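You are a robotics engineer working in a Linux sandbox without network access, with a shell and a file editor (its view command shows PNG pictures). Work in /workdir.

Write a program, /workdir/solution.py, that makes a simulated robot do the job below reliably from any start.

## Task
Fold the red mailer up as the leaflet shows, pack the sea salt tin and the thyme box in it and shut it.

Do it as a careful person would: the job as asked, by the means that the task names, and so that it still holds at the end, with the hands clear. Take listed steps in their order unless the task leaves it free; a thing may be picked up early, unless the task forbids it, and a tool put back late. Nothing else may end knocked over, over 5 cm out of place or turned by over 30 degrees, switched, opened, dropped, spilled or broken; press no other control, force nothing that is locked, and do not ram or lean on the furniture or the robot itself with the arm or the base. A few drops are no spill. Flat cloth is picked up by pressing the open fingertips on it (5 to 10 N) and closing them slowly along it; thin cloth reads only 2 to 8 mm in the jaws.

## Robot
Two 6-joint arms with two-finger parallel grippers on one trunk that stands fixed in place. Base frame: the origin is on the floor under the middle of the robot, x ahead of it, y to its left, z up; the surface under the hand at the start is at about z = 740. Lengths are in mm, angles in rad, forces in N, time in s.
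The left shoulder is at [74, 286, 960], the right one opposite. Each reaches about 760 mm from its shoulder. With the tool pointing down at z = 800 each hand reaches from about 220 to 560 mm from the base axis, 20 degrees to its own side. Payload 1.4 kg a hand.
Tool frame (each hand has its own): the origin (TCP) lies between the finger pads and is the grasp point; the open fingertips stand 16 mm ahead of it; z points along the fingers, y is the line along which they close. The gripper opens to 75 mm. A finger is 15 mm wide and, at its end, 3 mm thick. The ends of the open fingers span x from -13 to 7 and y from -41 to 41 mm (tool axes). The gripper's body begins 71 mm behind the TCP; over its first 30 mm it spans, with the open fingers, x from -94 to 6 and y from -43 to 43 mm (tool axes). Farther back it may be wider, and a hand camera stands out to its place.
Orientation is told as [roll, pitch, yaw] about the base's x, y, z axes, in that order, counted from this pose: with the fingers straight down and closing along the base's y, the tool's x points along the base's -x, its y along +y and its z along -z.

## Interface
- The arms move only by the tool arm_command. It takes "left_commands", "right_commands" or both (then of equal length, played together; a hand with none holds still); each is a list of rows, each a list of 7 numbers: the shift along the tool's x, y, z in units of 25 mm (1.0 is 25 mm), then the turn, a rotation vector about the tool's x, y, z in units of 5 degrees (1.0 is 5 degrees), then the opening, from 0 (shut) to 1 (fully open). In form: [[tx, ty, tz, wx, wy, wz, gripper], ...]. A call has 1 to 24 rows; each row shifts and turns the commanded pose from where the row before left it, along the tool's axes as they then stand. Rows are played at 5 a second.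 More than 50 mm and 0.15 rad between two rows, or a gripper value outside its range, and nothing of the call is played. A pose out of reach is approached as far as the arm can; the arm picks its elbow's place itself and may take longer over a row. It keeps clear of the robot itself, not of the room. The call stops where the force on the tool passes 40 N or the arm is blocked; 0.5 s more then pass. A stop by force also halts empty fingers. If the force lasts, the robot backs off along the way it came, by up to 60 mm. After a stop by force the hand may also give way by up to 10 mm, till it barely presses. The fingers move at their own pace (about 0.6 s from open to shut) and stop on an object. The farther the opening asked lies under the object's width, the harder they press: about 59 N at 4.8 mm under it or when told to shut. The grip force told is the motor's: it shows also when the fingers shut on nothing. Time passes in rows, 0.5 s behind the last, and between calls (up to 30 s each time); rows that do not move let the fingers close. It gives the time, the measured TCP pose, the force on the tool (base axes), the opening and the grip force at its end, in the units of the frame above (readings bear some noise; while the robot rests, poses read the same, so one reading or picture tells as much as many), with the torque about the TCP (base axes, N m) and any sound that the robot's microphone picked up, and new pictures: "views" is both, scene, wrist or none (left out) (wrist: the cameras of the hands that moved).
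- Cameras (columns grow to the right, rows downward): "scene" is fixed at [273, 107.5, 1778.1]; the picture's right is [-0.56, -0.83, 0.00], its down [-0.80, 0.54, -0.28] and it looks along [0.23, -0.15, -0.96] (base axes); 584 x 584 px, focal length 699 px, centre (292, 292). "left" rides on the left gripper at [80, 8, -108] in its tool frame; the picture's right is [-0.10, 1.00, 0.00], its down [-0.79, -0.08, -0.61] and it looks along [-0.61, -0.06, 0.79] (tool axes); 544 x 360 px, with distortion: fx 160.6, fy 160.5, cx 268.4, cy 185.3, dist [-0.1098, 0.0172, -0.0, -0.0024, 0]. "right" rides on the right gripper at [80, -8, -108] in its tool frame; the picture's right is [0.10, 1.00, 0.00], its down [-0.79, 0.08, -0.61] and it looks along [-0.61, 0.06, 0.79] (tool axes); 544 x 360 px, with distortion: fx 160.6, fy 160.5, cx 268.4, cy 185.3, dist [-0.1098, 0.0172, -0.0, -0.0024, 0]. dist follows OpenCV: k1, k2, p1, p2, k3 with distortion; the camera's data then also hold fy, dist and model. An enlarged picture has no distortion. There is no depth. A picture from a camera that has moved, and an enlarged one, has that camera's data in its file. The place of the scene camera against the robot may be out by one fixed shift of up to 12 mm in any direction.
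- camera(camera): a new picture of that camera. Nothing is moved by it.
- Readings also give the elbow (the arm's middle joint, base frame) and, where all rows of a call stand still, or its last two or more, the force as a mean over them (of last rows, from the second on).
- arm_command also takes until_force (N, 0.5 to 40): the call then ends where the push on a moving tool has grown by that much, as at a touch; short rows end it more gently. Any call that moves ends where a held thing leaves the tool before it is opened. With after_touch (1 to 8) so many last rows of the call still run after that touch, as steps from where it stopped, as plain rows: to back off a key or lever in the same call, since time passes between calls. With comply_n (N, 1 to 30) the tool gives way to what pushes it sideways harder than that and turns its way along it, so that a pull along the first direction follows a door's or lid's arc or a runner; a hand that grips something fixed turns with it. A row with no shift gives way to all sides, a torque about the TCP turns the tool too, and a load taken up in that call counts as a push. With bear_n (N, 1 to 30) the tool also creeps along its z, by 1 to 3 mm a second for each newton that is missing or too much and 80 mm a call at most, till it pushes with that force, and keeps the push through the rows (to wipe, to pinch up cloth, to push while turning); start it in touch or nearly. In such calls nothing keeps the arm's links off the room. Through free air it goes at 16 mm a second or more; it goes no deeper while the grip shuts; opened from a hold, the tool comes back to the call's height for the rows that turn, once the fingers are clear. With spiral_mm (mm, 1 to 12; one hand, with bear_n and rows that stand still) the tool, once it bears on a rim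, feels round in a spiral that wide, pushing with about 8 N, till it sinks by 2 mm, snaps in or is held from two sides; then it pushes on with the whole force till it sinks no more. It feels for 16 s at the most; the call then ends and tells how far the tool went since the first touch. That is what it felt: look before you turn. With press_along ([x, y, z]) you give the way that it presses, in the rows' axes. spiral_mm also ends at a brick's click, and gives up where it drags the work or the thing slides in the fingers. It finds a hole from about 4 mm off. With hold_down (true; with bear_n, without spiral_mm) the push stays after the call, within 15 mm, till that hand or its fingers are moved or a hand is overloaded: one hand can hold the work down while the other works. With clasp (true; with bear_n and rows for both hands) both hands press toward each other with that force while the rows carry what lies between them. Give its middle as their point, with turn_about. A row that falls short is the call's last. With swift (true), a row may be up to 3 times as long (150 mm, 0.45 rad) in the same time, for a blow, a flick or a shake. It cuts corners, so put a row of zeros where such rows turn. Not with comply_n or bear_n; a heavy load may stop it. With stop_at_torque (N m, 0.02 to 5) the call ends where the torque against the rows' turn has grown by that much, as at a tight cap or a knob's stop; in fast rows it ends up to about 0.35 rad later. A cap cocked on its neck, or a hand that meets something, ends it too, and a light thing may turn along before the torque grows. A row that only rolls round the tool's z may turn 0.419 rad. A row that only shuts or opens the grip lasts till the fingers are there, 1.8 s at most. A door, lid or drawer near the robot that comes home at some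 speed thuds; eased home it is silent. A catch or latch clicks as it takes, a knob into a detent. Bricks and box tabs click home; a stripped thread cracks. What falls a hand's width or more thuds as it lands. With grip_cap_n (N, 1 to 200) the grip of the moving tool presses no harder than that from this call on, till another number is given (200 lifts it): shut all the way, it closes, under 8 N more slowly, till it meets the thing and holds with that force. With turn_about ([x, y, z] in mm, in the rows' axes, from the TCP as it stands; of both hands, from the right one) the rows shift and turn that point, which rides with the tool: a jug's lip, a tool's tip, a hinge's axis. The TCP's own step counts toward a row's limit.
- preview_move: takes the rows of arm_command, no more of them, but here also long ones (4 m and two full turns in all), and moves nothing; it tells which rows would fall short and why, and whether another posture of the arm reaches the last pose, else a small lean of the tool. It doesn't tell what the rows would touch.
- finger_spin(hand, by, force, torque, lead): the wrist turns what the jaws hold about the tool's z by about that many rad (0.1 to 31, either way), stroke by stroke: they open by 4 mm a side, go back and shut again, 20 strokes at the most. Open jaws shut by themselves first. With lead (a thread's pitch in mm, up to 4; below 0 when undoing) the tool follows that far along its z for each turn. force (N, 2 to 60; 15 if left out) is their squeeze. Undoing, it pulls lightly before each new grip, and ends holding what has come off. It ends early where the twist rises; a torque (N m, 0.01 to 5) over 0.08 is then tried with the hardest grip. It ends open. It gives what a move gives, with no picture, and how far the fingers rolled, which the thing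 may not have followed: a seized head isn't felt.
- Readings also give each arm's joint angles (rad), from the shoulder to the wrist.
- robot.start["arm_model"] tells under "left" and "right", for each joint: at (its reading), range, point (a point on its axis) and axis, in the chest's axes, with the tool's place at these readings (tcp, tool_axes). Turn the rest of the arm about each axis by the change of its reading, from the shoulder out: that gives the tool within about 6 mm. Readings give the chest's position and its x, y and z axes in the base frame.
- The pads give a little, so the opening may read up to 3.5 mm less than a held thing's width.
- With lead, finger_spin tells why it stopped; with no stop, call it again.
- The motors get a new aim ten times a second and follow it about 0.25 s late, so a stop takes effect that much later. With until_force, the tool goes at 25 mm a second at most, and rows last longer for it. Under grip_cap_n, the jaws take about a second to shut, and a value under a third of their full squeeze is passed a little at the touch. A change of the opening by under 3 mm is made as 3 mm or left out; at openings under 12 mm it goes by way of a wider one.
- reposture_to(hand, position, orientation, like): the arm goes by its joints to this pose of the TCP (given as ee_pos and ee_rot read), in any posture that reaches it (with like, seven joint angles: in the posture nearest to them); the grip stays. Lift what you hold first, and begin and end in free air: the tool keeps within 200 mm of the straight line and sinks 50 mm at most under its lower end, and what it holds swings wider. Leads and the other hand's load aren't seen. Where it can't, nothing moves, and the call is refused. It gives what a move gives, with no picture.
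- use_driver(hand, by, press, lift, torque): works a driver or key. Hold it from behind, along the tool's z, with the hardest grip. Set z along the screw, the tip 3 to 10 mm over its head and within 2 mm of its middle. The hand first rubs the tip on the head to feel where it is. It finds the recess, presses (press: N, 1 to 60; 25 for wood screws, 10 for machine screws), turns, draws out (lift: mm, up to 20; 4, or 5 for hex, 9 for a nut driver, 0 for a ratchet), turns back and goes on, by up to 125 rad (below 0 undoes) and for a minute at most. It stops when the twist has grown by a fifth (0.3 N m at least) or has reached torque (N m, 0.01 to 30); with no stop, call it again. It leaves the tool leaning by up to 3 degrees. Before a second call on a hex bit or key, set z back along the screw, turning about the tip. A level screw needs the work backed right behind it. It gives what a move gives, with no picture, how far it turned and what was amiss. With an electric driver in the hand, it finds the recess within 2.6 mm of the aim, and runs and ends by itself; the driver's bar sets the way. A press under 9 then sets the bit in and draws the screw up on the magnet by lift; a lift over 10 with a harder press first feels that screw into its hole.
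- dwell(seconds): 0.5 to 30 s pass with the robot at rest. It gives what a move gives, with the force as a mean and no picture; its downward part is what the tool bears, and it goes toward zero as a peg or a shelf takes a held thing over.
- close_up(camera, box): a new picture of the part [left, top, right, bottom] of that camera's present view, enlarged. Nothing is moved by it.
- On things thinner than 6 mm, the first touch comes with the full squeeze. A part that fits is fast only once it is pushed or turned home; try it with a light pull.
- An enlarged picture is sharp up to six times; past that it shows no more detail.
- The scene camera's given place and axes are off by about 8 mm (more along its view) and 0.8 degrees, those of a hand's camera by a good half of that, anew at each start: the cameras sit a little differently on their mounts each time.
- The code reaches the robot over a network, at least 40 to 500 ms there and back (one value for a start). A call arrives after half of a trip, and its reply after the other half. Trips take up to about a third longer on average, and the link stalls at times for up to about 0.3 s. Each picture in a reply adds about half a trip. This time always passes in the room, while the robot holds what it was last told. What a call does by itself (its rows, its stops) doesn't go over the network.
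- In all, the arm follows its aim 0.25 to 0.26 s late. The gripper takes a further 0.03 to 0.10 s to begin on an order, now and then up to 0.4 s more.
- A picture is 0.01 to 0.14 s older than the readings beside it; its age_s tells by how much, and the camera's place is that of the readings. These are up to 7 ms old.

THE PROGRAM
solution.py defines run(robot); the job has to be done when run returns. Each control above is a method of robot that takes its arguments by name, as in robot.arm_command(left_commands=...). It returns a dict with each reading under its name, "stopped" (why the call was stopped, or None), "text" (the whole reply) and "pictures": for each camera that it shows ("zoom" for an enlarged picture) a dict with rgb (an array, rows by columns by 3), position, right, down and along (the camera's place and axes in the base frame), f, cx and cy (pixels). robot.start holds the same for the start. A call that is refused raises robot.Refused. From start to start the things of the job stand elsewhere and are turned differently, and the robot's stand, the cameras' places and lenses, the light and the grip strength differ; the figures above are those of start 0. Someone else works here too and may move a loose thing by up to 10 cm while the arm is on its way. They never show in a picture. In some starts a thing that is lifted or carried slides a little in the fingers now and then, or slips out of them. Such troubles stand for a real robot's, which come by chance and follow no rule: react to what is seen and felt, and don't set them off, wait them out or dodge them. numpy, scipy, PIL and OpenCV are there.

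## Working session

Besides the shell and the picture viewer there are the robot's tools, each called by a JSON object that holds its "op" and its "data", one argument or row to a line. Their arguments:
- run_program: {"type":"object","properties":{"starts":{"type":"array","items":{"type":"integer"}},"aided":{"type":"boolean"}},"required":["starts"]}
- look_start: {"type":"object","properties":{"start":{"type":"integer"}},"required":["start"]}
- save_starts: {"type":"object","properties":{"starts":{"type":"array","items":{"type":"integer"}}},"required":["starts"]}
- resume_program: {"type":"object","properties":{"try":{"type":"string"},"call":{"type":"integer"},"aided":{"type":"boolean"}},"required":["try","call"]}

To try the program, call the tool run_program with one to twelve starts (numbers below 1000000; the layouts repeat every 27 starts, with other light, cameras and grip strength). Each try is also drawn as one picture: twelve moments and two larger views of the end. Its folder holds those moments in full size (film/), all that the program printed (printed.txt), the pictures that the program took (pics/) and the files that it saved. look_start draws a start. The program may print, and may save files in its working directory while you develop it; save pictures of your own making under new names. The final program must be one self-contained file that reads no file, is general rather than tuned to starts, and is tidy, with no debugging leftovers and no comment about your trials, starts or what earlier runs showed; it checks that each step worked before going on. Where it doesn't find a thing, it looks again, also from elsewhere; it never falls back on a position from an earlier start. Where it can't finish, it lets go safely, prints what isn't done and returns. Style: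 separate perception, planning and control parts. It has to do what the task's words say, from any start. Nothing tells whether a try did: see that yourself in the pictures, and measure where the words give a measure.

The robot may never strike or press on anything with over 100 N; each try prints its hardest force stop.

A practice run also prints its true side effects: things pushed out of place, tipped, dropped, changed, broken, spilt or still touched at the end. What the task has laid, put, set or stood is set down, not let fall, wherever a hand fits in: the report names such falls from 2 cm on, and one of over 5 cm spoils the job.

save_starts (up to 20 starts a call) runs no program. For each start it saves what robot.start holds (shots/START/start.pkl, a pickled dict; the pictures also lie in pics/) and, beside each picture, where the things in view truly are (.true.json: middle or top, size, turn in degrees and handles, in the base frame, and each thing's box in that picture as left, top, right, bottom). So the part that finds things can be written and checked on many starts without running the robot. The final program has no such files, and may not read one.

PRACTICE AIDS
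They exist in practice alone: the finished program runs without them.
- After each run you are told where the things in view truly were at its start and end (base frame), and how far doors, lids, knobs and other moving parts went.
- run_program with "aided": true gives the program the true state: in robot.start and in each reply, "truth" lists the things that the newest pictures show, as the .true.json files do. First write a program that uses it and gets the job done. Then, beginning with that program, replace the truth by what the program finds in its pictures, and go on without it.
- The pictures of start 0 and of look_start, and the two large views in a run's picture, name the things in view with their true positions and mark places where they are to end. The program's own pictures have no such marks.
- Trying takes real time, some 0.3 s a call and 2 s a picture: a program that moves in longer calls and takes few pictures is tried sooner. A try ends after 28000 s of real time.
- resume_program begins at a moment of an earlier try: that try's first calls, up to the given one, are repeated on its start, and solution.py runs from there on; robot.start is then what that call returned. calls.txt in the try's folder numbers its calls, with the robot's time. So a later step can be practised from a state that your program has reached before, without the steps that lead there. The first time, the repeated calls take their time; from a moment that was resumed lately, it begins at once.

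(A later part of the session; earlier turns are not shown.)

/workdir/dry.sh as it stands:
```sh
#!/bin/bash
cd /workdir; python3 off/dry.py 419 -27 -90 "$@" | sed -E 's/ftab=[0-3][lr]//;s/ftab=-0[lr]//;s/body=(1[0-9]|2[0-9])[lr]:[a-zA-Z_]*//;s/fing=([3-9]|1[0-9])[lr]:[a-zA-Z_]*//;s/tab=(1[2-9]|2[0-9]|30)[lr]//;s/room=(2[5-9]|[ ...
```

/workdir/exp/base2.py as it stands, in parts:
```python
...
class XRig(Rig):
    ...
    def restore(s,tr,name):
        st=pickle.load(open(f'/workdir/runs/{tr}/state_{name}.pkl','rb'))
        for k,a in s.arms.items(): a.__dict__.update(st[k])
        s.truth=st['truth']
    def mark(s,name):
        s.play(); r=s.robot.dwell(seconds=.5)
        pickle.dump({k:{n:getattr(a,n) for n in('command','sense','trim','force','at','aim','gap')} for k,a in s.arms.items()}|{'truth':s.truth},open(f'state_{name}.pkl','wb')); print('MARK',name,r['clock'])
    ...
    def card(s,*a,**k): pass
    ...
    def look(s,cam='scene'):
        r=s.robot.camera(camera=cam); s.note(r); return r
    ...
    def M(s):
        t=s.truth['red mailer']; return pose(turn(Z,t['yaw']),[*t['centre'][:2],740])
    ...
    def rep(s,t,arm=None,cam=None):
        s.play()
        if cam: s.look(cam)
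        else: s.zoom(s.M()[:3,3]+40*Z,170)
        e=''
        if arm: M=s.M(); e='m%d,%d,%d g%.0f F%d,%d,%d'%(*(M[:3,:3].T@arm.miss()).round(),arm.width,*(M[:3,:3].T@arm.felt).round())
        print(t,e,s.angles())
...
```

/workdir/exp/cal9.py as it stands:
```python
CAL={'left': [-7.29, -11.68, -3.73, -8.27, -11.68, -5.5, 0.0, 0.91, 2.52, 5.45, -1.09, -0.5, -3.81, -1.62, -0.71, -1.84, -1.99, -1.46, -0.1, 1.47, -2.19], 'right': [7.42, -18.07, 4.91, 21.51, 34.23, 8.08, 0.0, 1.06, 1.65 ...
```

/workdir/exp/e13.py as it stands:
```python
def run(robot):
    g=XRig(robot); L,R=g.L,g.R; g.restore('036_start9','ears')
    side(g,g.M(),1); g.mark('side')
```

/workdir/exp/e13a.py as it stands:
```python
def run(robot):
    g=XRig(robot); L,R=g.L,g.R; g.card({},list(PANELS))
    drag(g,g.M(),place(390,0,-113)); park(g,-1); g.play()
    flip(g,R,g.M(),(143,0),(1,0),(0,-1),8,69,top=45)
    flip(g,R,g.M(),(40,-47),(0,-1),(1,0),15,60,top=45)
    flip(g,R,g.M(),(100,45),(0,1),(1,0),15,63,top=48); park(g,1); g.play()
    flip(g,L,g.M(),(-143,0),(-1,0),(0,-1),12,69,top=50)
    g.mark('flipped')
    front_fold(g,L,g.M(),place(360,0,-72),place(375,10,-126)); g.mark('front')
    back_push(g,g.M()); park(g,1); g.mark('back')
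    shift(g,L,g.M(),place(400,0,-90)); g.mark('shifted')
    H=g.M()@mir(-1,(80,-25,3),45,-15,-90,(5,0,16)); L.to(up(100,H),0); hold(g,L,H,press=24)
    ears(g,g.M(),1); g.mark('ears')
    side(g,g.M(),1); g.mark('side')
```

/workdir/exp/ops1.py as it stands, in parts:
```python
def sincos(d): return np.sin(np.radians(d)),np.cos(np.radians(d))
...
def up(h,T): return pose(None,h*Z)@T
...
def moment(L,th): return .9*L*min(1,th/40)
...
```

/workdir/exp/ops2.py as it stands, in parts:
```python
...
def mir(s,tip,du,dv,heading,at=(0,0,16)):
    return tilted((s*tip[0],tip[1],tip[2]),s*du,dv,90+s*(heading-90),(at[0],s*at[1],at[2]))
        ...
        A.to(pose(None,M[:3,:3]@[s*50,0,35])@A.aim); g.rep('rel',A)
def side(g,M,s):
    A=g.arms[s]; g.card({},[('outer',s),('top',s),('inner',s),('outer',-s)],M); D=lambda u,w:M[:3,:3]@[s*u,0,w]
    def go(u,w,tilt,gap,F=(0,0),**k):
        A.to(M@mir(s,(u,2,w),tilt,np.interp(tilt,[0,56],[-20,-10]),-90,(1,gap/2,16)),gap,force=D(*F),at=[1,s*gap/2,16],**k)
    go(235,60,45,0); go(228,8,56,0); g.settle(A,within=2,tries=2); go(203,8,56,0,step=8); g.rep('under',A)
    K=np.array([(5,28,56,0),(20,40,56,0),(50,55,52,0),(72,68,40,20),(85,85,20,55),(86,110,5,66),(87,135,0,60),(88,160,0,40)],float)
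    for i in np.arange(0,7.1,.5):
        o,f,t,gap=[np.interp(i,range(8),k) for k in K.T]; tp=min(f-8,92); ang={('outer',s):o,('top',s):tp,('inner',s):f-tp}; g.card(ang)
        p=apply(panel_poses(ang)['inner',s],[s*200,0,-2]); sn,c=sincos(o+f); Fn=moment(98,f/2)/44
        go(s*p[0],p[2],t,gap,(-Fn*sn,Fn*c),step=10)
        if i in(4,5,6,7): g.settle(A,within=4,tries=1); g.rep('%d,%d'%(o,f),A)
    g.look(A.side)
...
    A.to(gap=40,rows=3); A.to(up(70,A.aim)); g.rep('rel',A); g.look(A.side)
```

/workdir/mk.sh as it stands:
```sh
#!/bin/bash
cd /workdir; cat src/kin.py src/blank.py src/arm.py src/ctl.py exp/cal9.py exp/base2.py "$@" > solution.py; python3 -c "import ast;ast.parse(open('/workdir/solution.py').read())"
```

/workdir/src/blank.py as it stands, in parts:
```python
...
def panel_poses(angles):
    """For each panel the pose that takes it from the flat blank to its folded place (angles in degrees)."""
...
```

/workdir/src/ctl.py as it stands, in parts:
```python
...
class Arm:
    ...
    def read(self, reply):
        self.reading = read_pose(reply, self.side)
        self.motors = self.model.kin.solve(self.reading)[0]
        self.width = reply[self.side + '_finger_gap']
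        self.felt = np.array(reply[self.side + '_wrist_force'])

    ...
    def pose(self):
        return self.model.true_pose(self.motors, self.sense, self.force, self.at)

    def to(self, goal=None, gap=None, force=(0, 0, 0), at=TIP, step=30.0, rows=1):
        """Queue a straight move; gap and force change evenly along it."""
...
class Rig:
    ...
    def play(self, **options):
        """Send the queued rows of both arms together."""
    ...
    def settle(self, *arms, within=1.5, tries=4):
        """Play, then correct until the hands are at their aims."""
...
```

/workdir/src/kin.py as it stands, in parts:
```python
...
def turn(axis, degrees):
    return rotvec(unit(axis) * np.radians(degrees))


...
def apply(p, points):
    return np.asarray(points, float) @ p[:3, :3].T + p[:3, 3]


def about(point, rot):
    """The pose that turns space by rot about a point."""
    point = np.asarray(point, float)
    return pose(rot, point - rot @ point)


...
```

{"op": "run_program", "data": {
  "starts": [9],
  "aided": true
}}

```text
start 9: the program ran to its end; ended at 242 s after 163 calls; force stops 0; side effects: kit box is still touched; picture: runs/036_start9/film.png
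truly, at the start (base frame, mm): red mailer middle [419.0, -27.0, 741.0], turned -90.0 degrees; sea salt tin middle [388.0, 271.0, 749.0], turned 149.0 degrees; red mailer inside top [423.0, -27.0, 743.0], turned -90.0 degrees; thyme box middle [570.0, -241.0, 749.0], turned -82.0 degrees; grooved side middle [339.0, -555.0, 764.0], turned 90.0 degrees; red mailer left front ear middle [337.0, 81.0, 741.0], turned to -0.0 degrees (shut 90.0, open 0.0); grooved side middle [410.0, -555.0, 764.0], turned -90.0 degrees; red mailer left inner wall middle [419.0, 159.0, 741.0], turned to 0.0 degrees (shut 90.0, open 0.0); red mailer left wall top middle [419.0, 126.0, 741.0], turned to 0.0 degrees (shut 90.0, open 0.0); red mailer left outer wall middle [419.0, 92.0, 741.0], turned to -0.0 degrees (shut 90.0, open 0.0); red mailer front wall middle [336.0, -27.0, 741.0], turned to 0.0 degrees (shut 90.0, open 0.0); red mailer left back ear middle [501.0, 81.0, 741.0], turned to 0.0 degrees (shut 90.0, open 0.0); carved tile middle [499.0, -540.0, 748.0], turned -96.0 degrees; carved tile middle [499.0, -620.0, 748.0], turned -86.0 degrees; red mailer back wall middle [502.0, -27.0, 741.0], turned to -0.0 degrees (shut 90.0, open 0.0); red mailer right inner wall middle [419.0, -213.0, 741.0], turned to 0.0 degrees (shut 90.0, open 0.0)
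truly, at the end (base frame, mm): red mailer middle [401.0, -1.0, 742.0], turned -90.0 degrees; sea salt tin middle [388.0, 271.0, 749.0], turned 149.0 degrees; red mailer inside top [405.0, -1.0, 743.0], turned -90.0 degrees; thyme box middle [570.0, -241.0, 749.0], turned -82.0 degrees; red mailer right inner wall middle [400.0, -104.0, 811.0], turned to 72.6 degrees (shut 90.0, open 0.0); red mailer left outer wall middle [401.0, 118.0, 742.0], turned to 0.6 degrees (shut 90.0, open 0.0); red mailer left front ear middle [338.0, 107.0, 769.0], turned to -8.5 degrees (shut 90.0, open 0.0); red mailer left wall top middle [401.0, 152.0, 742.0], turned to 0.1 degrees (shut 90.0, open 0.0); red mailer right wall top middle [400.0, -129.0, 792.0], turned to 25.6 degrees (shut 90.0, open 0.0); red mailer right front ear middle [363.0, -90.0, 775.0], turned to 79.5 degrees (shut 90.0, open 0.0); red mailer right back ear middle [438.0, -91.0, 775.0], turned to 77.0 degrees (shut 90.0, open 0.0); red mailer right outer wall middle [400.0, -109.0, 765.0], turned to 50.6 degrees (shut 90.0, open 0.0); red mailer right lid wing middle [481.0, -101.0, 850.0], turned to -1.6 degrees (shut 90.0, open 0.0); red mailer left back ear middle [466.0, 106.0, 768.0], turned to -12.6 degrees (shut 90.0, open 0.0); red mailer left inner wall middle [401.0, 182.0, 754.0], turned to 23.2 degrees (shut 90.0, open 0.0); red mailer front wall middle [341.0, -1.0, 771.0], turned to 76.3 degrees (shut 90.0, open 0.0)
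truly, parts that move: red mailer left front ear turns from 90 (shut) to 0 (open) degrees: -0 at the start, -23.2 to -0 on the way, -8.5 at the end; red mailer left inner wall turns from 90 (shut) to 0 (open) degrees: 0 at the start, 0 to 52.2 on the way, 23.2 at the end; red mailer left wall top turns from 90 (shut) to 0 (open) degrees: 0 at the start, -0.1 to 3.8 on the way, 0.1 at the end; red mailer left outer wall turns from 90 (shut) to 0 (open) degrees: -0 at the start, -0.1 to 4.7 on the way, 0.6 at the end; red mailer front wall turns from 90 (shut) to 0 (open) degrees: 0 at the start, 0 to 147.1 on the way, 76.3 at the end; red mailer left back ear turns from 90 (shut) to 0 (open) degrees: 0 at the start, -30.5 to 1.4 on the way, -12.6 at the end; red mailer back wall turns from 90 (shut) to 0 (open) degrees: -0 at the start, -0 to 147.8 on the way, 75.2 at the end; red mailer right inner wall turns from 90 (shut) to 0 (open) degrees: 0 at the start, 0 to 129 on the way, 72.6 at the end
drag m-11,4,-3 g0 F6,-11,11  @385,-2,742,-114,t0
dragged m-4,5,4 g0 F2,0,-4 
flip m0,-1,-4 g58 F7,-3,24 riw=47 rwt=3
rel m3,0,3 g75 F-7,3,-1 riw=20 rwt=0
flip m0,-3,-2 g57 F-1,-6,23 fw=47
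rel m-1,-4,2 g72 F-7,4,-1 fw=21
flip m-4,1,-4 g54 F-3,7,20 bw=46 rbe=7
rel m-1,7,2 g75 F6,-6,2 bw=16 rbe=0 @381,-1,742,-114,t0
flip m3,3,-6 g58 F-5,-1,22 liw=52 lwt=4
rel m-4,-1,2 g75 F1,3,-4 liw=23 lwt=0 @381,-3,742,-113,t0
MARK flipped 82.8
fork m-1,0,1 g33 F-4,-4,5 
grasp m5,8,9 g2 F3,-2,-4 fw=46 @391,-13,743,-114,t2
160 m6,10,7 g3 F-1,-4,9 lfe=-23 fw=147 rfe=-23 @367,-5,743,-73,t1
back m4,1,7 g2 F2,-3,18 lfe=-8 fw=85 rfe=-8 @373,5,742,-126,t0
rel m-12,11,-6 g30 F2,0,-3 fw=80 @372,9,751,-126,t10
MARK front 112.9
ready m-1,0,-1 g0 F1,1,3  @372,9,742,-127,t0
in m2,-2,-1 g0 F1,1,4 
38 m2,-2,4 g0 F0,-1,-6 low=5 bw=36 rlw=10 l=4 @372,9,748,-127,t4
68 m1,1,1 g0 F2,-5,3 low=0 bw=90 rlw=-2 l=2 @392,10,741,-115,t0
98 m-1,0,-1 g0 F-3,9,-4 bw=115
128 m2,5,0 g0 F8,1,2 lbe=-2 bw=136 rbe=-2 l=0 llw=-2
148 m2,11,5 g0 F4,11,9 lbe=-21 bw=144 rbe=-21 l=-2 llw=-14
more m2,8,2 g0 F9,6,9 lbe=-30 bw=148 rbe=-30 l=0 llw=-9
rel m1,-1,0 g0 F-1,6,-4 lbe=-13 rbe=-13 llw=0 @377,12,742,-117,t0
MARK back 150.2
grasp m-1,0,1 g3 F-2,-1,4 fw=83 bw=83
shifted m5,0,4 g30 F-3,1,-3  @401,-3,741,-90,t0
MARK shifted 167.0
back_ear m-1,0,-1 g15 F0,2,3 
40 m0,2,1 g0 F3,1,4 rbe=36
85 m1,-2,-3 g0 F0,4,-5 rbe=81 @399,-3,741,-91,t0
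115 m-1,1,0 g0 F2,-2,-6 rbe=117
145 m-3,1,2 g0 F6,-5,3 bw=74 rbe=149
rel m0,-1,0 g0 F-2,-1,-6 rbe=77
front_ear m1,2,-1 g0 F5,-4,4 
40 m0,-1,-1 g0 F1,-6,2 fw=86 rfe=36 @401,-2,742,-90,t0
85 m0,0,1 g0 F4,-7,3 fw=84 rfe=83
115 m-1,-1,-2 g0 F4,-6,2 fw=80 rfe=116
145 m1,-5,-2 g0 F4,-7,2 fw=76 rfe=148
rel m1,4,1 g0 F-1,0,-3 rfe=80
MARK ears 214.0
under m1,2,2 g0 F6,6,-6 
85,85 m1,0,-1 g55 F3,-6,3 riw=79 row=83 rwt=14 rbe=87 rfe=87
86,110 m2,0,-2 g66 F6,-6,1 riw=109 row=85 rwt=11
87,135 m2,-1,0 g60 F3,-4,2 riw=129 row=90 rbe=90 rfe=90
88,160 m-7,2,3 g40 F-6,0,7 riw=127 rwt=22
shut m-3,2,4 g11 F-3,-1,7 rwt=50
rel m-3,3,-1 g40 F-1,-1,-5 riw=73 row=51 rwt=26 rbe=77 rfe=80
MARK side 242.0
```

```bash
cd /workdir
cat > marks.sh <<'E'
#!/bin/bash
# marks.sh run -> call numbers of marks
cd /workdir; r=${1:-$(ls runs | tail -1)}; grep MARK runs/$r/printed.txt | while read a n t; do echo -n "$n=$(grep " $t s dwell" runs/$r/calls.txt | cut -d' ' -f1 | head -1) "; done; echo $r
E
chmod +x marks.sh; ./marks.sh
python3 - <<'E'
s=open('exp/ops2.py').read()
a=s.index("    A.gap=0; A.to(M@mir(s,(85,2,19)")
b=s.index("    A.to(gap=40,rows=3)")
s=s[:a]+'''    A.gap=0; A.to(M@mir(s,(85,2,24),0,-20,-90,(1,0,16)),rows=4); g.play(grip_cap_n=12); g.rep("shut",A)
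    for F in (12,20,28): A.to(force=-F*Z,rows=3); g.rep('push%d'%F,A)
    g.look(A.side); A.aim=A.pose; A.to(rows=2)
'''+s[b:]
open('exp/ops2.py','w').write(s)
E
sed -i 's/034_start9/036_start9/' exp/e13.py; ./mk.sh exp/ops1.py exp/ops2.py exp/e13.py
```

```text
flipped=48 front=68 back=95 shifted=106 ears=139 side=163 036_start9
```

{"op": "resume_program", "data": {
  "try": "036_start9",
  "call": 139,
  "aided": true
}}

```text
start 9: the program ran to its end; ended at 250 s after 32 calls; force stops 0; side effects: kit box is still touched; picture: runs/037_start9/film.png
truly, at the start (base frame, mm): red mailer middle [419.0, -27.0, 741.0], turned -90.0 degrees; sea salt tin middle [388.0, 271.0, 749.0], turned 149.0 degrees; red mailer inside top [423.0, -27.0, 743.0], turned -90.0 degrees; thyme box middle [570.0, -241.0, 749.0], turned -82.0 degrees; grooved side middle [339.0, -555.0, 764.0], turned 90.0 degrees; red mailer left front ear middle [337.0, 81.0, 741.0], turned to -0.0 degrees (shut 90.0, open 0.0); grooved side middle [410.0, -555.0, 764.0], turned -90.0 degrees; red mailer left inner wall middle [419.0, 159.0, 741.0], turned to 0.0 degrees (shut 90.0, open 0.0); red mailer left wall top middle [419.0, 126.0, 741.0], turned to 0.0 degrees (shut 90.0, open 0.0); red mailer left outer wall middle [419.0, 92.0, 741.0], turned to -0.0 degrees (shut 90.0, open 0.0); red mailer front wall middle [336.0, -27.0, 741.0], turned to 0.0 degrees (shut 90.0, open 0.0); red mailer left back ear middle [501.0, 81.0, 741.0], turned to 0.0 degrees (shut 90.0, open 0.0); carved tile middle [499.0, -540.0, 748.0], turned -96.0 degrees; carved tile middle [499.0, -620.0, 748.0], turned -86.0 degrees; red mailer back wall middle [502.0, -27.0, 741.0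], turned to -0.0 degrees (shut 90.0, open 0.0); red mailer right inner wall middle [419.0, -213.0, 741.0], turned to 0.0 degrees (shut 90.0, open 0.0)
truly, at the end (base frame, mm): red mailer middle [401.0, -1.0, 742.0], turned -90.0 degrees; sea salt tin middle [388.0, 271.0, 749.0], turned 149.0 degrees; red mailer inside top [405.0, -1.0, 743.0], turned -90.0 degrees; thyme box middle [570.0, -241.0, 749.0], turned -82.0 degrees; red mailer right inner wall middle [400.0, -105.0, 812.0], turned to 71.1 degrees (shut 90.0, open 0.0); red mailer left outer wall middle [401.0, 118.0, 742.0], turned to 0.7 degrees (shut 90.0, open 0.0); red mailer left front ear middle [339.0, 107.0, 769.0], turned to -8.5 degrees (shut 90.0, open 0.0); red mailer right wall top middle [400.0, -129.0, 792.0], turned to 23.0 degrees (shut 90.0, open 0.0); red mailer left wall top middle [401.0, 152.0, 742.0], turned to 0.1 degrees (shut 90.0, open 0.0); red mailer right front ear middle [363.0, -90.0, 775.0], turned to 79.5 degrees (shut 90.0, open 0.0); red mailer right back ear middle [437.0, -91.0, 775.0], turned to 77.0 degrees (shut 90.0, open 0.0); red mailer right outer wall middle [400.0, -109.0, 765.0], turned to 50.6 degrees (shut 90.0, open 0.0); red mailer right lid wing middle [476.0, -101.0, 851.0], turned to -1.6 degrees (shut 90.0, open 0.0); red mailer left back ear middle [464.0, 106.0, 769.0], turned to -12.6 degrees (shut 90.0, open 0.0); red mailer left inner wall middle [401.0, 182.0, 755.0], turned to 23.2 degrees (shut 90.0, open 0.0); red mailer front wall middle [341.0, -1.0, 771.0], turned to 77.3 degrees (shut 90.0, open 0.0)
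truly, parts that move: red mailer left front ear turns from 90 (shut) to 0 (open) degrees: -0 at the start, -23.2 to -0 on the way, -8.5 at the end; red mailer left inner wall turns from 90 (shut) to 0 (open) degrees: 0 at the start, 0 to 52.2 on the way, 23.2 at the end; red mailer left wall top turns from 90 (shut) to 0 (open) degrees: 0 at the start, -0.1 to 3.8 on the way, 0.1 at the end; red mailer left outer wall turns from 90 (shut) to 0 (open) degrees: -0 at the start, -0.1 to 4.7 on the way, 0.7 at the end; red mailer front wall turns from 90 (shut) to 0 (open) degrees: 0 at the start, 0 to 147.1 on the way, 77.3 at the end; red mailer left back ear turns from 90 (shut) to 0 (open) degrees: 0 at the start, -30.5 to 1.4 on the way, -12.6 at the end; red mailer back wall turns from 90 (shut) to 0 (open) degrees: -0 at the start, -0 to 147.8 on the way, 76.9 at the end; red mailer right inner wall turns from 90 (shut) to 0 (open) degrees: 0 at the start, 0 to 127.8 on the way, 71.1 at the end
under m2,2,2 g0 F4,6,-6 lfe=-8 liw=23 fw=76 lbe=-13 bw=74 riw=20 rbe=77 rfe=80 rlw=-2 @401,-2,742,-90,t0
85,85 m-7,0,6 g55 F-1,-1,9 riw=63 row=90 rwt=14 rbe=89 rfe=89
86,110 m2,0,-2 g66 F4,-4,2 riw=107 row=83 rwt=12 rbe=87 rfe=87
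87,135 m-7,2,7 g61 F0,-2,12 bw=76 riw=113 row=92 rwt=8 rbe=106 rfe=98
88,160 m-6,1,-1 g41 F-5,0,6 riw=126 row=90 rwt=27 rbe=90 rfe=90
shut m-9,0,-3 g26 F-7,5,0 rwt=32
push12 m-9,1,-3 g23 F-5,3,6 riw=123 rwt=38
push20 m-9,1,-4 g21 F-4,2,14 rwt=42
push28 m-8,-1,-12 g20 F-6,4,18 rwt=46
rel m-2,3,-1 g40 F-1,-2,-4 riw=71 row=51 rwt=23 rbe=78 rfe=80
MARK side 249.7
```

```bash
cd /workdir
python3 - <<'E'
s=open('exp/ops2.py').read()
s=s[:s.index("def side(")]+'''def side(g,M,s):
    A=g.arms[s]; g.card({'back':76,'front':76},[('outer',s),('top',s),('inner',s),('outer',-s)],M); D=lambda u,w:M[:3,:3]@[s*u,0,w]
    def go(u,w,tilt,gap,F=(0,0),**k):
        T=M@about([s*u,0,w],turn(Y,s*tilt))@mir(s,(u,-4,w),0,np.interp(w,[10,50],[-12,-22]) if u>100 else -22,-90,(1,gap/2,16))
        A.to(T,gap,force=D(*F),at=[1,s*gap/2,16],**k)
    def roll(K):
        K=np.array(K,float)
        for i in np.arange(.5,len(K)-.9,.5):
            o,tp,inn,t,gap=[np.interp(i,range(len(K)),k) for k in K.T]; ang={('outer',s):o,('top',s):tp,('inner',s):inn}; g.card(ang)
            p=apply(panel_poses(ang)['inner',s],[s*196,0,-2]); sn,c=sincos(o+tp+inn); Fn=moment(98,inn)/40
            go(s*p[0],p[2],t,gap,(-Fn*sn,Fn*c),step=10)
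        g.settle(A,within=4,tries=1); g.rep('%d,%d'%(o,tp+inn),A)
    go(235,60,45,0); go(228,8,56,0); g.settle(A,within=2,tries=2); go(199,8,56,0,step=8); g.rep('under',A)
    roll([(0,0,20,56,0),(5,3,25,56,0),(20,8,32,56,0),(50,12,43,58,0),(72,14,56,60,0),(83,14,72,60,0),(85,14,90,60,0)])
    apex=np.array([-20,s*12,-24]); T=A.aim
    for F,d in((8,2),(15,5),(22,8)): A.to(pose(None,D(-.7*d,-d))@T,force=D(-.06*F,-F),at=apex,rows=3); g.rep('press%d'%F,A)
    g.look(A.side)
    roll([(86,60,50,60,0),(86,60,55,40,10),(86,62,58,15,55),(86,70,65,0,60)])
    roll([(86,70,65,0,60),(87,80,80,0,40)])
    A.gap=0; go(85,24,0,0,rows=4); g.play(grip_cap_n=20); g.rep("shut",A)
    A.to(force=-20*Z,rows=3); g.rep('push',A)
    g.look(A.side); A.aim=A.pose; A.to(rows=2)
    A.to(gap=40,rows=3); A.to(up(70,A.aim)); g.rep('rel',A); g.look(A.side)
'''
open('exp/ops2.py','w').write(s)
E
./mk.sh exp/ops1.py exp/ops2.py exp/e13a.py; ./dry.sh press22| tail -9;  ./mk.sh exp/ops1.py exp/ops2.py exp/e13.py
```

```text
128   body=4l:wingL 
148   body=0l:wingL fing=-1l:wingL
more   body=0l:wingL fing=-1l:wingL
rel    body=1r:wingR 
back_ear   fing=2l:outerL
86,135   fing=-1r:front_earR
shut   fing=-1r:front_earR
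push   fing=-1r:front_earR
rel   fing=-1r:front_earR
```

{"op": "resume_program", "data": {
  "try": "036_start9",
  "call": 139,
  "aided": true
}}

```text
start 9: the program ran to its end; ended at 252 s after 31 calls; force stops 0; side effects: kit box is still touched; picture: runs/038_start9/film.png
truly, at the start (base frame, mm): red mailer middle [419.0, -27.0, 741.0], turned -90.0 degrees; sea salt tin middle [388.0, 271.0, 749.0], turned 149.0 degrees; red mailer inside top [423.0, -27.0, 743.0], turned -90.0 degrees; thyme box middle [570.0, -241.0, 749.0], turned -82.0 degrees; grooved side middle [339.0, -555.0, 764.0], turned 90.0 degrees; red mailer left front ear middle [337.0, 81.0, 741.0], turned to -0.0 degrees (shut 90.0, open 0.0); grooved side middle [410.0, -555.0, 764.0], turned -90.0 degrees; red mailer left inner wall middle [419.0, 159.0, 741.0], turned to 0.0 degrees (shut 90.0, open 0.0); red mailer left wall top middle [419.0, 126.0, 741.0], turned to 0.0 degrees (shut 90.0, open 0.0); red mailer left outer wall middle [419.0, 92.0, 741.0], turned to -0.0 degrees (shut 90.0, open 0.0); red mailer front wall middle [336.0, -27.0, 741.0], turned to 0.0 degrees (shut 90.0, open 0.0); red mailer left back ear middle [501.0, 81.0, 741.0], turned to 0.0 degrees (shut 90.0, open 0.0); carved tile middle [499.0, -540.0, 748.0], turned -96.0 degrees; carved tile middle [499.0, -620.0, 748.0], turned -86.0 degrees; red mailer back wall middle [502.0, -27.0, 741.0], turned to -0.0 degrees (shut 90.0, open 0.0); red mailer right inner wall middle [419.0, -213.0, 741.0], turned to 0.0 degrees (shut 90.0, open 0.0)
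truly, at the end (base frame, mm): red mailer middle [400.0, -2.0, 742.0], turned -91.0 degrees; sea salt tin middle [388.0, 271.0, 749.0], turned 149.0 degrees; red mailer inside top [404.0, -2.0, 743.0], turned -91.0 degrees; thyme box middle [570.0, -241.0, 749.0], turned -82.0 degrees; red mailer left outer wall middle [401.0, 117.0, 742.0], turned to 0.8 degrees (shut 90.0, open 0.0); red mailer right inner wall middle [399.0, -104.0, 814.0], turned to 65.1 degrees (shut 90.0, open 0.0); red mailer left front ear middle [339.0, 106.0, 769.0], turned to -8.5 degrees (shut 90.0, open 0.0); red mailer left wall top middle [402.0, 151.0, 742.0], turned to 0.1 degrees (shut 90.0, open 0.0); red mailer right wall top middle [399.0, -128.0, 794.0], turned to 27.8 degrees (shut 90.0, open 0.0); red mailer right front ear middle [362.0, -91.0, 775.0], turned to 79.5 degrees (shut 90.0, open 0.0); red mailer right back ear middle [437.0, -93.0, 775.0], turned to 77.0 degrees (shut 90.0, open 0.0); red mailer right lid wing middle [479.0, -102.0, 850.0], turned to -1.6 degrees (shut 90.0, open 0.0); red mailer right outer wall middle [399.0, -109.0, 766.0], turned to 52.7 degrees (shut 90.0, open 0.0); red mailer left back ear middle [466.0, 105.0, 768.0], turned to -12.6 degrees (shut 90.0, open 0.0); red mailer left inner wall middle [402.0, 181.0, 755.0], turned to 23.2 degrees (shut 90.0, open 0.0); red mailer front wall middle [341.0, -2.0, 771.0], turned to 76.3 degrees (shut 90.0, open 0.0)
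truly, parts that move: red mailer left front ear turns from 90 (shut) to 0 (open) degrees: -0 at the start, -8.5 to -0 on the way, -8.5 at the end; red mailer left inner wall turns from 90 (shut) to 0 (open) degrees: 0 at the start, 0 to 23.2 on the way, 23.2 at the end; red mailer left wall top turns from 90 (shut) to 0 (open) degrees: 0 at the start, 0 to 0.1 on the way, 0.1 at the end; red mailer left outer wall turns from 90 (shut) to 0 (open) degrees: -0 at the start, -0 to 0.9 on the way, 0.8 at the end; red mailer front wall turns from 90 (shut) to 0 (open) degrees: 0 at the start, 0 to 76.3 on the way, 76.3 at the end; red mailer left back ear turns from 90 (shut) to 0 (open) degrees: 0 at the start, -12.6 to 0 on the way, -12.6 at the end; red mailer back wall turns from 90 (shut) to 0 (open) degrees: -0 at the start, -0 to 75.4 on the way, 75.4 at the end; red mailer right inner wall turns from 90 (shut) to 0 (open) degrees: 0 at the start, 0 to 113.9 on the way, 65.1 at the end
under m2,-1,0 g0 F4,6,-6 lfe=-8 liw=23 fw=76 lbe=-13 bw=74 riw=20 rbe=77 rfe=80 rlw=-2 @401,-2,742,-90,t0
85,104 m1,-1,0 g0 F4,-3,7 riw=83 row=91 rwt=18 rbe=93 rfe=94
press8 m2,0,-1 g0 F4,-2,11 riw=88 rbe=96 rfe=96
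press15 m1,1,1 g0 F3,-2,18 riw=84 row=94 rwt=20 rbe=105 rfe=106
press22 m0,1,1 g0 F1,-2,22 riw=54 rwt=55
86,135 m-41,-1,11 g59 F-12,-1,2 riw=114 row=90 rwt=42 rbe=89 rfe=89
87,160 m-31,0,16 g39 F-17,-5,15 rwt=47
shut m-20,6,11 g12 F-8,-2,12 riw=111
push m-19,9,2 g0 F-10,-2,20 rwt=50
rel m9,4,-4 g40 F0,-1,-5 riw=65 row=53 rwt=28 rbe=77 rfe=80
MARK side 251.5
```

```bash
cd /workdir
python3 - <<'E'
s=open('exp/ops2.py').read()
s=s[:s.index("def side(")]+'''def side(g,M,s):
    A=g.arms[s]; g.card({'back':76,'front':76},[('outer',s),('top',s),('inner',s),('outer',-s)],M); D=lambda u,w:M[:3,:3]@[s*u,0,w]
    def go(u,w,tilt,gap,F=(0,0),**k):
        T=M@about([s*u,0,w],turn(Y,s*tilt))@mir(s,(u,-2,w),0,np.interp(u,[100,190],[-22,-12]),-90,(1,gap/2,16))
        A.to(T,gap,force=D(*F),at=[1,s*gap/2,16],**k)
    def roll(d,K,push=1):
        K=np.array(K,float)
        for i in np.arange(0,len(K)-.9,1/3):
            o,tp,inn,t,gap=[np.interp(i,range(len(K)),k) for k in K.T]; ang={('outer',s):o,('top',s):tp,('inner',s):inn}; g.card(ang)
            p=apply(panel_poses(ang)['inner',s],[s*(156+d),0,-2]); sn,c=sincos(o+tp+inn/2); Fn=push*(moment(105,o)/(68+d)+moment(70,tp*2)/(d+7))
            go(s*p[0],p[2],t,gap,(-Fn*sn,Fn*c),step=12)
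        if push: g.settle(A,within=4,tries=1); g.rep('%d,%d'%(o,tp+inn),A)
    go(235,60,45,0); go(228,8,56,0); g.settle(A,within=2,tries=2); go(203,8,56,0,step=8); g.rep('under',A)
    roll(44,[(0,0,20,56,0),(25,5,30,56,0),(55,5,30,56,0),(82,5,30,50,0)])
    roll(44,[(82,5,30,50,0),(55,2,25,56,0),(28,0,20,56,0)],0)
    roll(12,[(28,0,20,56,10)],0); g.settle(A,within=2,tries=2); g.rep('repin',A)
    roll(12,[(28,0,20,56,10),(60,2,22,52,40),(86,5,25,35,40)])
    roll(12,[(86,5,25,35,40),(87,45,32,15,40)])
    roll(12,[(87,45,32,15,40),(88,90,35,0,40)])
    go(66,42,0,40,(0,-3),step=8); g.rep('down',A)
    go(66,22,0,40,(0,-2),step=8); g.rep('down',A)
    A.gap=0; go(85,22,0,0,rows=4); g.play(grip_cap_n=20); g.rep("shut",A)
    A.to(force=-20*Z,rows=3); g.rep('push',A)
    g.look(A.side); A.aim=A.pose; A.to(rows=2)
    A.to(gap=40,rows=3); A.to(up(70,A.aim)); g.rep('rel',A); g.look(A.side)
'''
open('exp/ops2.py','w').write(s)
E
./mk.sh exp/ops1.py exp/ops2.py exp/e13a.py; ./dry.sh | tail -9;  ./mk.sh exp/ops1.py exp/ops2.py exp/e13.py
```

```text
98   body=-1r:wingR 
128   body=4l:wingL 
148   body=0l:wingL fing=-1l:wingL
more   body=0l:wingL fing=-1l:wingL
rel    body=1r:wingR 
back_ear   fing=2l:outerL
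shut   fing=-1r:front_earR
push   fing=-1r:front_earR
rel   fing=-1r:front_earR
```

{"op": "resume_program", "data": {
  "try": "036_start9",
  "call": 139,
  "aided": true
}}

```text
start 9: the program ran to its end; ended at 254 s after 33 calls; force stops 0; side effects: kit box is still touched; picture: runs/039_start9/film.png
truly, at the start (base frame, mm): red mailer middle [419.0, -27.0, 741.0], turned -90.0 degrees; sea salt tin middle [388.0, 271.0, 749.0], turned 149.0 degrees; red mailer inside top [423.0, -27.0, 743.0], turned -90.0 degrees; thyme box middle [570.0, -241.0, 749.0], turned -82.0 degrees; grooved side middle [339.0, -555.0, 764.0], turned 90.0 degrees; red mailer left front ear middle [337.0, 81.0, 741.0], turned to -0.0 degrees (shut 90.0, open 0.0); grooved side middle [410.0, -555.0, 764.0], turned -90.0 degrees; red mailer left inner wall middle [419.0, 159.0, 741.0], turned to 0.0 degrees (shut 90.0, open 0.0); red mailer left wall top middle [419.0, 126.0, 741.0], turned to 0.0 degrees (shut 90.0, open 0.0); red mailer left outer wall middle [419.0, 92.0, 741.0], turned to -0.0 degrees (shut 90.0, open 0.0); red mailer front wall middle [336.0, -27.0, 741.0], turned to 0.0 degrees (shut 90.0, open 0.0); red mailer left back ear middle [501.0, 81.0, 741.0], turned to 0.0 degrees (shut 90.0, open 0.0); carved tile middle [499.0, -540.0, 748.0], turned -96.0 degrees; carved tile middle [499.0, -620.0, 748.0], turned -86.0 degrees; red mailer back wall middle [502.0, -27.0, 741.0], turned to -0.0 degrees (shut 90.0, open 0.0); red mailer right inner wall middle [419.0, -213.0, 741.0], turned to 0.0 degrees (shut 90.0, open 0.0)
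truly, at the end (base frame, mm): red mailer middle [401.0, -1.0, 742.0], turned -90.0 degrees; sea salt tin middle [388.0, 271.0, 749.0], turned 149.0 degrees; red mailer inside top [405.0, -1.0, 743.0], turned -90.0 degrees; thyme box middle [570.0, -241.0, 749.0], turned -82.0 degrees; red mailer left outer wall middle [401.0, 118.0, 742.0], turned to 0.7 degrees (shut 90.0, open 0.0); red mailer left front ear middle [338.0, 107.0, 769.0], turned to -8.5 degrees (shut 90.0, open 0.0); red mailer right inner wall middle [400.0, -102.0, 812.0], turned to 63.6 degrees (shut 90.0, open 0.0); red mailer left wall top middle [401.0, 152.0, 742.0], turned to 0.1 degrees (shut 90.0, open 0.0); red mailer right wall top middle [400.0, -127.0, 793.0], turned to 33.7 degrees (shut 90.0, open 0.0); red mailer right lid wing middle [482.0, -101.0, 850.0], turned to -1.6 degrees (shut 90.0, open 0.0); red mailer right front ear middle [363.0, -90.0, 775.0], turned to 79.5 degrees (shut 90.0, open 0.0); red mailer right back ear middle [439.0, -91.0, 775.0], turned to 77.0 degrees (shut 90.0, open 0.0); red mailer left back ear middle [466.0, 106.0, 768.0], turned to -12.6 degrees (shut 90.0, open 0.0); red mailer right outer wall middle [400.0, -108.0, 766.0], turned to 51.5 degrees (shut 90.0, open 0.0); red mailer left inner wall middle [401.0, 183.0, 755.0], turned to 23.2 degrees (shut 90.0, open 0.0); red mailer front wall middle [341.0, -1.0, 771.0], turned to 76.0 degrees (shut 90.0, open 0.0)
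truly, parts that move: red mailer left front ear turns from 90 (shut) to 0 (open) degrees: -0 at the start, -8.5 to -0 on the way, -8.5 at the end; red mailer left inner wall turns from 90 (shut) to 0 (open) degrees: 0 at the start, 0 to 23.2 on the way, 23.2 at the end; red mailer left wall top turns from 90 (shut) to 0 (open) degrees: 0 at the start, 0 to 0.1 on the way, 0.1 at the end; red mailer left outer wall turns from 90 (shut) to 0 (open) degrees: -0 at the start, -0 to 0.9 on the way, 0.7 at the end; red mailer front wall turns from 90 (shut) to 0 (open) degrees: 0 at the start, 0 to 76 on the way, 76 at the end; red mailer left back ear turns from 90 (shut) to 0 (open) degrees: 0 at the start, -12.6 to 0 on the way, -12.6 at the end; red mailer back wall turns from 90 (shut) to 0 (open) degrees: -0 at the start, -0 to 74.4 on the way, 74.4 at the end; red mailer right inner wall turns from 90 (shut) to 0 (open) degrees: 0 at the start, 0 to 113 on the way, 63.6 at the end
under m1,1,1 g0 F4,6,-6 lfe=-8 liw=23 fw=76 lbe=-13 bw=74 riw=20 rbe=77 rfe=80 rlw=-2 @401,-2,742,-90,t0
82,35 m-2,-3,0 g0 F2,0,-4 riw=39 row=74 rwt=10 rbe=84 rfe=84
repin m1,0,-2 g10 F0,-6,5 riw=22 row=35 rwt=1 rbe=77 rfe=80
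86,30 m-3,-3,1 g40 F-2,-2,-6 riw=24 row=87 rwt=3 rbe=89 rfe=89
87,77 m-5,0,3 g40 F5,-7,5 riw=42 row=94 rwt=13 rbe=105 rfe=107
88,125 m0,1,4 g40 F4,-7,8 riw=49 row=88 rwt=67 rbe=92 rfe=91
down m-3,4,2 g40 F-1,1,8 riw=88 rwt=57 rbe=89 rfe=89
down m-7,6,5 g40 F-1,2,6 riw=100 rwt=52
shut m-8,6,3 g26 F4,-6,2 riw=108 rwt=50
push m-9,8,4 g22 F0,-1,19 riw=113 row=90
rel m-3,4,4 g40 F1,1,-3 riw=64 row=52 rwt=34 rbe=77 rfe=80
MARK side 254.4
```

```bash
cd /workdir
python3 - <<'E'
s=open('exp/ops2.py').read()
s=s.replace("def side(",'''def upright(g,M,s):
    A=g.arms[s]; g.card({'back':76,'front':76},[])
    W=lambda v,w:M@mir(s,(108,v,w),25,15,-45)
    A.to(M@mir(s,(190,20,170),25,0,-45),0); A.to(W(125,180)); A.to(W(115,128)); g.rep('behind',A); g.card({'back':92},[('wing',s)]); A.to(W(48,130),step=10); g.rep('back',A)
    g.card({'back':83}); A.to(W(85,135),step=10); A.to(W(100,180)); A.to(M@mir(s,(190,20,170),25,0,-45))
    W=lambda v,w:M@mir(s,(62,v,w),20,-15,0)
    A.to(W(-90,120)); A.to(W(-85,50)); g.rep('before',A); g.card({'front':92},['front']); A.to(W(-53,52),step=8); g.rep('front',A)
    g.card({'front':83}); A.to(W(-75,55),step=8); A.to(W(-80,120)); g.rep('upright',A)
def side(''').replace("g.card({'back':76,'front':76},[('outer',s),('top',s)","g.card({'back':82,'front':82},[('outer',s),('top',s)")
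s=s.replace("(87,45,32,15,40),(88,90,35,0,40)","(87,45,32,15,40),(91,95,35,0,40)")
open('exp/ops2.py','w').write(s)
for f in('e13','e13a'):
    s=open(f'exp/{f}.py').read().replace("    side(g","    upright(g,g.M(),1); g.mark('upright')\n    side(g"); open(f'exp/{f}.py','w').write(s)
E
./mk.sh exp/ops1.py exp/ops2.py exp/e13a.py; ./dry.sh | tail -12;  ./mk.sh exp/ops1.py exp/ops2.py exp/e13.py
```

```text
148   body=0l:wingL fing=-1l:wingL
more   body=0l:wingL fing=-1l:wingL
rel    body=1r:wingR 
back_ear   fing=2l:outerL
behind room=-26r4   fing=2l:outerL
back room=-19r4  body=0l:wingL fing=1l:wingL
before room=-27r4   fing=2l:outerL
front   fing=2l:outerL
upright   fing=2l:outerL
shut   fing=-1r:front_earR
push   fing=-1r:front_earR
rel   fing=-1r:front_earR
```

```bash
cd /workdir; sed -i 's/(108,v,w),25,15,-45/(108,v,w),50,-8,-80/; s/(190,20,170),25,0,-45/(180,20,140),40,-15,-60/g; s/A.to(W(125,180)); A.to(W(115,128))/A.to(pose(None,M[:3,:3]@[s*60,0,0])@W(115,135)); A.to(W(115,128))/; s/A.to(W(100,180))/A.to(pose(None,M[:3,:3]@[s*60,0,0])@W(95,135))/' exp/ops2.py; ./mk.sh exp/ops1.py exp/ops2.py exp/e13a.py; ./dry.sh | tail -8;  ./mk.sh exp/ops1.py exp/ops2.py exp/e13.py
```

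```text
behind   fing=2l:outerL
back  body=0l:wingL fing=1l:wingL
before   fing=2l:outerL
front   fing=2l:outerL
upright   fing=2l:outerL
shut   fing=-1r:front_earR
push   fing=-1r:front_earR
rel   fing=-1r:front_earR
```

{"op": "resume_program", "data": {
  "try": "036_start9",
  "call": 139,
  "aided": true
}}

```text
start 9: the program ran to its end; ended at 275 s after 47 calls; force stops 0; side effects: kit box is still touched; picture: runs/040_start9/film.png
truly, at the start (base frame, mm): red mailer middle [419.0, -27.0, 741.0], turned -90.0 degrees; sea salt tin middle [388.0, 271.0, 749.0], turned 149.0 degrees; red mailer inside top [423.0, -27.0, 743.0], turned -90.0 degrees; thyme box middle [570.0, -241.0, 749.0], turned -82.0 degrees; grooved side middle [339.0, -555.0, 764.0], turned 90.0 degrees; red mailer left front ear middle [337.0, 81.0, 741.0], turned to -0.0 degrees (shut 90.0, open 0.0); grooved side middle [410.0, -555.0, 764.0], turned -90.0 degrees; red mailer left inner wall middle [419.0, 159.0, 741.0], turned to 0.0 degrees (shut 90.0, open 0.0); red mailer left wall top middle [419.0, 126.0, 741.0], turned to 0.0 degrees (shut 90.0, open 0.0); red mailer left outer wall middle [419.0, 92.0, 741.0], turned to -0.0 degrees (shut 90.0, open 0.0); red mailer front wall middle [336.0, -27.0, 741.0], turned to 0.0 degrees (shut 90.0, open 0.0); red mailer left back ear middle [501.0, 81.0, 741.0], turned to 0.0 degrees (shut 90.0, open 0.0); carved tile middle [499.0, -540.0, 748.0], turned -96.0 degrees; carved tile middle [499.0, -620.0, 748.0], turned -86.0 degrees; red mailer back wall middle [502.0, -27.0, 741.0], turned to -0.0 degrees (shut 90.0, open 0.0); red mailer right inner wall middle [419.0, -213.0, 741.0], turned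 to 0.0 degrees (shut 90.0, open 0.0)
truly, at the end (base frame, mm): red mailer middle [400.0, -1.0, 742.0], turned -90.0 degrees; sea salt tin middle [388.0, 271.0, 749.0], turned 149.0 degrees; red mailer inside top [404.0, -1.0, 743.0], turned -90.0 degrees; thyme box middle [570.0, -241.0, 749.0], turned -82.0 degrees; red mailer left outer wall middle [401.0, 118.0, 742.0], turned to 0.8 degrees (shut 90.0, open 0.0); red mailer left front ear middle [340.0, 107.0, 769.0], turned to -8.5 degrees (shut 90.0, open 0.0); red mailer right inner wall middle [399.0, -101.0, 810.0], turned to 65.2 degrees (shut 90.0, open 0.0); red mailer left wall top middle [401.0, 152.0, 742.0], turned to 0.1 degrees (shut 90.0, open 0.0); red mailer right wall top middle [399.0, -127.0, 793.0], turned to 35.3 degrees (shut 90.0, open 0.0); red mailer right lid wing middle [475.0, -101.0, 851.0], turned to -1.3 degrees (shut 90.0, open 0.0); red mailer right front ear middle [364.0, -90.0, 774.0], turned to 79.5 degrees (shut 90.0, open 0.0); red mailer right back ear middle [436.0, -91.0, 775.0], turned to 77.1 degrees (shut 90.0, open 0.0); red mailer right outer wall middle [399.0, -108.0, 765.0], turned to 51.2 degrees (shut 90.0, open 0.0); red mailer left back ear middle [465.0, 106.0, 769.0], turned to -12.6 degrees (shut 90.0, open 0.0); red mailer left inner wall middle [402.0, 183.0, 755.0], turned to 23.2 degrees (shut 90.0, open 0.0); red mailer front wall middle [342.0, 0.0, 771.0], turned to 78.7 degrees (shut 90.0, open 0.0)
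truly, parts that move: red mailer left front ear turns from 90 (shut) to 0 (open) degrees: -0 at the start, -8.5 to -0 on the way, -8.5 at the end; red mailer left inner wall turns from 90 (shut) to 0 (open) degrees: 0 at the start, 0 to 23.2 on the way, 23.2 at the end; red mailer left wall top turns from 90 (shut) to 0 (open) degrees: 0 at the start, 0 to 0.1 on the way, 0.1 at the end; red mailer left outer wall turns from 90 (shut) to 0 (open) degrees: -0 at the start, -0 to 0.9 on the way, 0.8 at the end; red mailer front wall turns from 90 (shut) to 0 (open) degrees: 0 at the start, 0 to 87.7 on the way, 78.7 at the end; red mailer left back ear turns from 90 (shut) to 0 (open) degrees: 0 at the start, -12.6 to 0 on the way, -12.6 at the end; red mailer back wall turns from 90 (shut) to 0 (open) degrees: -0 at the start, -0 to 92.7 on the way, 77.6 at the end; red mailer right inner wall turns from 90 (shut) to 0 (open) degrees: 0 at the start, 0 to 119.2 on the way, 65.2 at the end
behind m-4,-2,5 g0 F1,11,0 lfe=-8 liw=23 fw=76 lbe=-13 bw=74 riw=20 rbe=77 rfe=80 rlw=-2 @401,-2,742,-90,t0
back m1,2,-2 g0 F3,10,-2 bw=93 rlw=2 l=4
before m2,-2,-2 g0 F-2,0,3 bw=84
front m1,-5,-1 g0 F4,-7,2 fw=88
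upright m-4,6,3 g0 F2,0,-3 fw=83 rlw=-1 l=1
MARK upright 234.6
under m2,2,3 g0 F4,5,-5 
82,35 m-2,-1,0 g0 F2,0,-4 fw=80 riw=37 row=76 rwt=9 rbe=86 rfe=86
repin m0,0,-2 g10 F0,0,-6 bw=79 riw=22 row=38 rwt=1 rbe=77 rfe=80
86,30 m-3,0,3 g40 F2,-8,2 fw=78 riw=25 row=88 rwt=3 rbe=89 rfe=89
87,77 m-4,2,4 g40 F4,-5,6 riw=42 row=93 rwt=14 rbe=103 rfe=106
91,130 m1,2,4 g40 F4,-5,8 riw=53 row=89 rwt=69 rbe=94 rfe=93
down m-3,3,1 g40 F-1,2,6 riw=82 rwt=64 rbe=89 rfe=89
down m-5,4,2 g40 F0,2,6 bw=77 riw=97 rwt=60
shut m-5,4,1 g20 F4,-4,3 riw=109 rwt=58
push m-4,5,2 g14 F3,-3,19 riw=117
rel m-3,6,3 g40 F2,0,-4 riw=65 row=51 rwt=35 rbe=77 rfe=80
MARK side 274.5
```

```bash
cd /workdir
python3 - <<'E'
s=open('exp/ops2.py').read()
a=s.index("    roll(12,[(86,5,25,35,40),"); b=s.index("    g.look(A.side); A.aim=A.pose")
s=s[:a]+'''    roll(12,[(86,5,25,35,40),(88,40,40,32,35),(91,75,50,31,28)])
    roll(12,[(91,75,50,31,24),(92,92,70,12,14)])
    A.gap=0; go(83.5,49,-3,0,(0,-5),rows=3); g.play(grip_cap_n=200); g.rep("shut",A)
    go(83.5,49,-20,0,(0,-5),rows=3); g.rep('tilt',A)
    go(84.5,49,0,0,(0,-5),rows=3); g.rep('back',A)
'''+s[b:]
s=s.replace("sn,c=sincos(o+tp+inn/2)","sn,c=sincos(min(175,o+tp+inn/2))")
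open('exp/ops2.py','w').write(s)
open('exp/e13.py','w').write('''def run(robot):
    g=XRig(robot); L,R=g.L,g.R; g.restore('040_start9','upright')
    side(g,g.M(),1); g.mark('side')
''')
E
./mk.sh exp/ops1.py exp/ops2.py exp/e13a.py; ./dry.sh | tail -5;  ./mk.sh exp/ops1.py exp/ops2.py exp/e13.py; ./marks.sh
```

```text
before   fing=2l:outerL
front   fing=2l:outerL
upright   fing=2l:outerL
91,125   fing=2r:front_earR
92,162   fing=2r:front_earR
upright=152 side=186 040_start9
```

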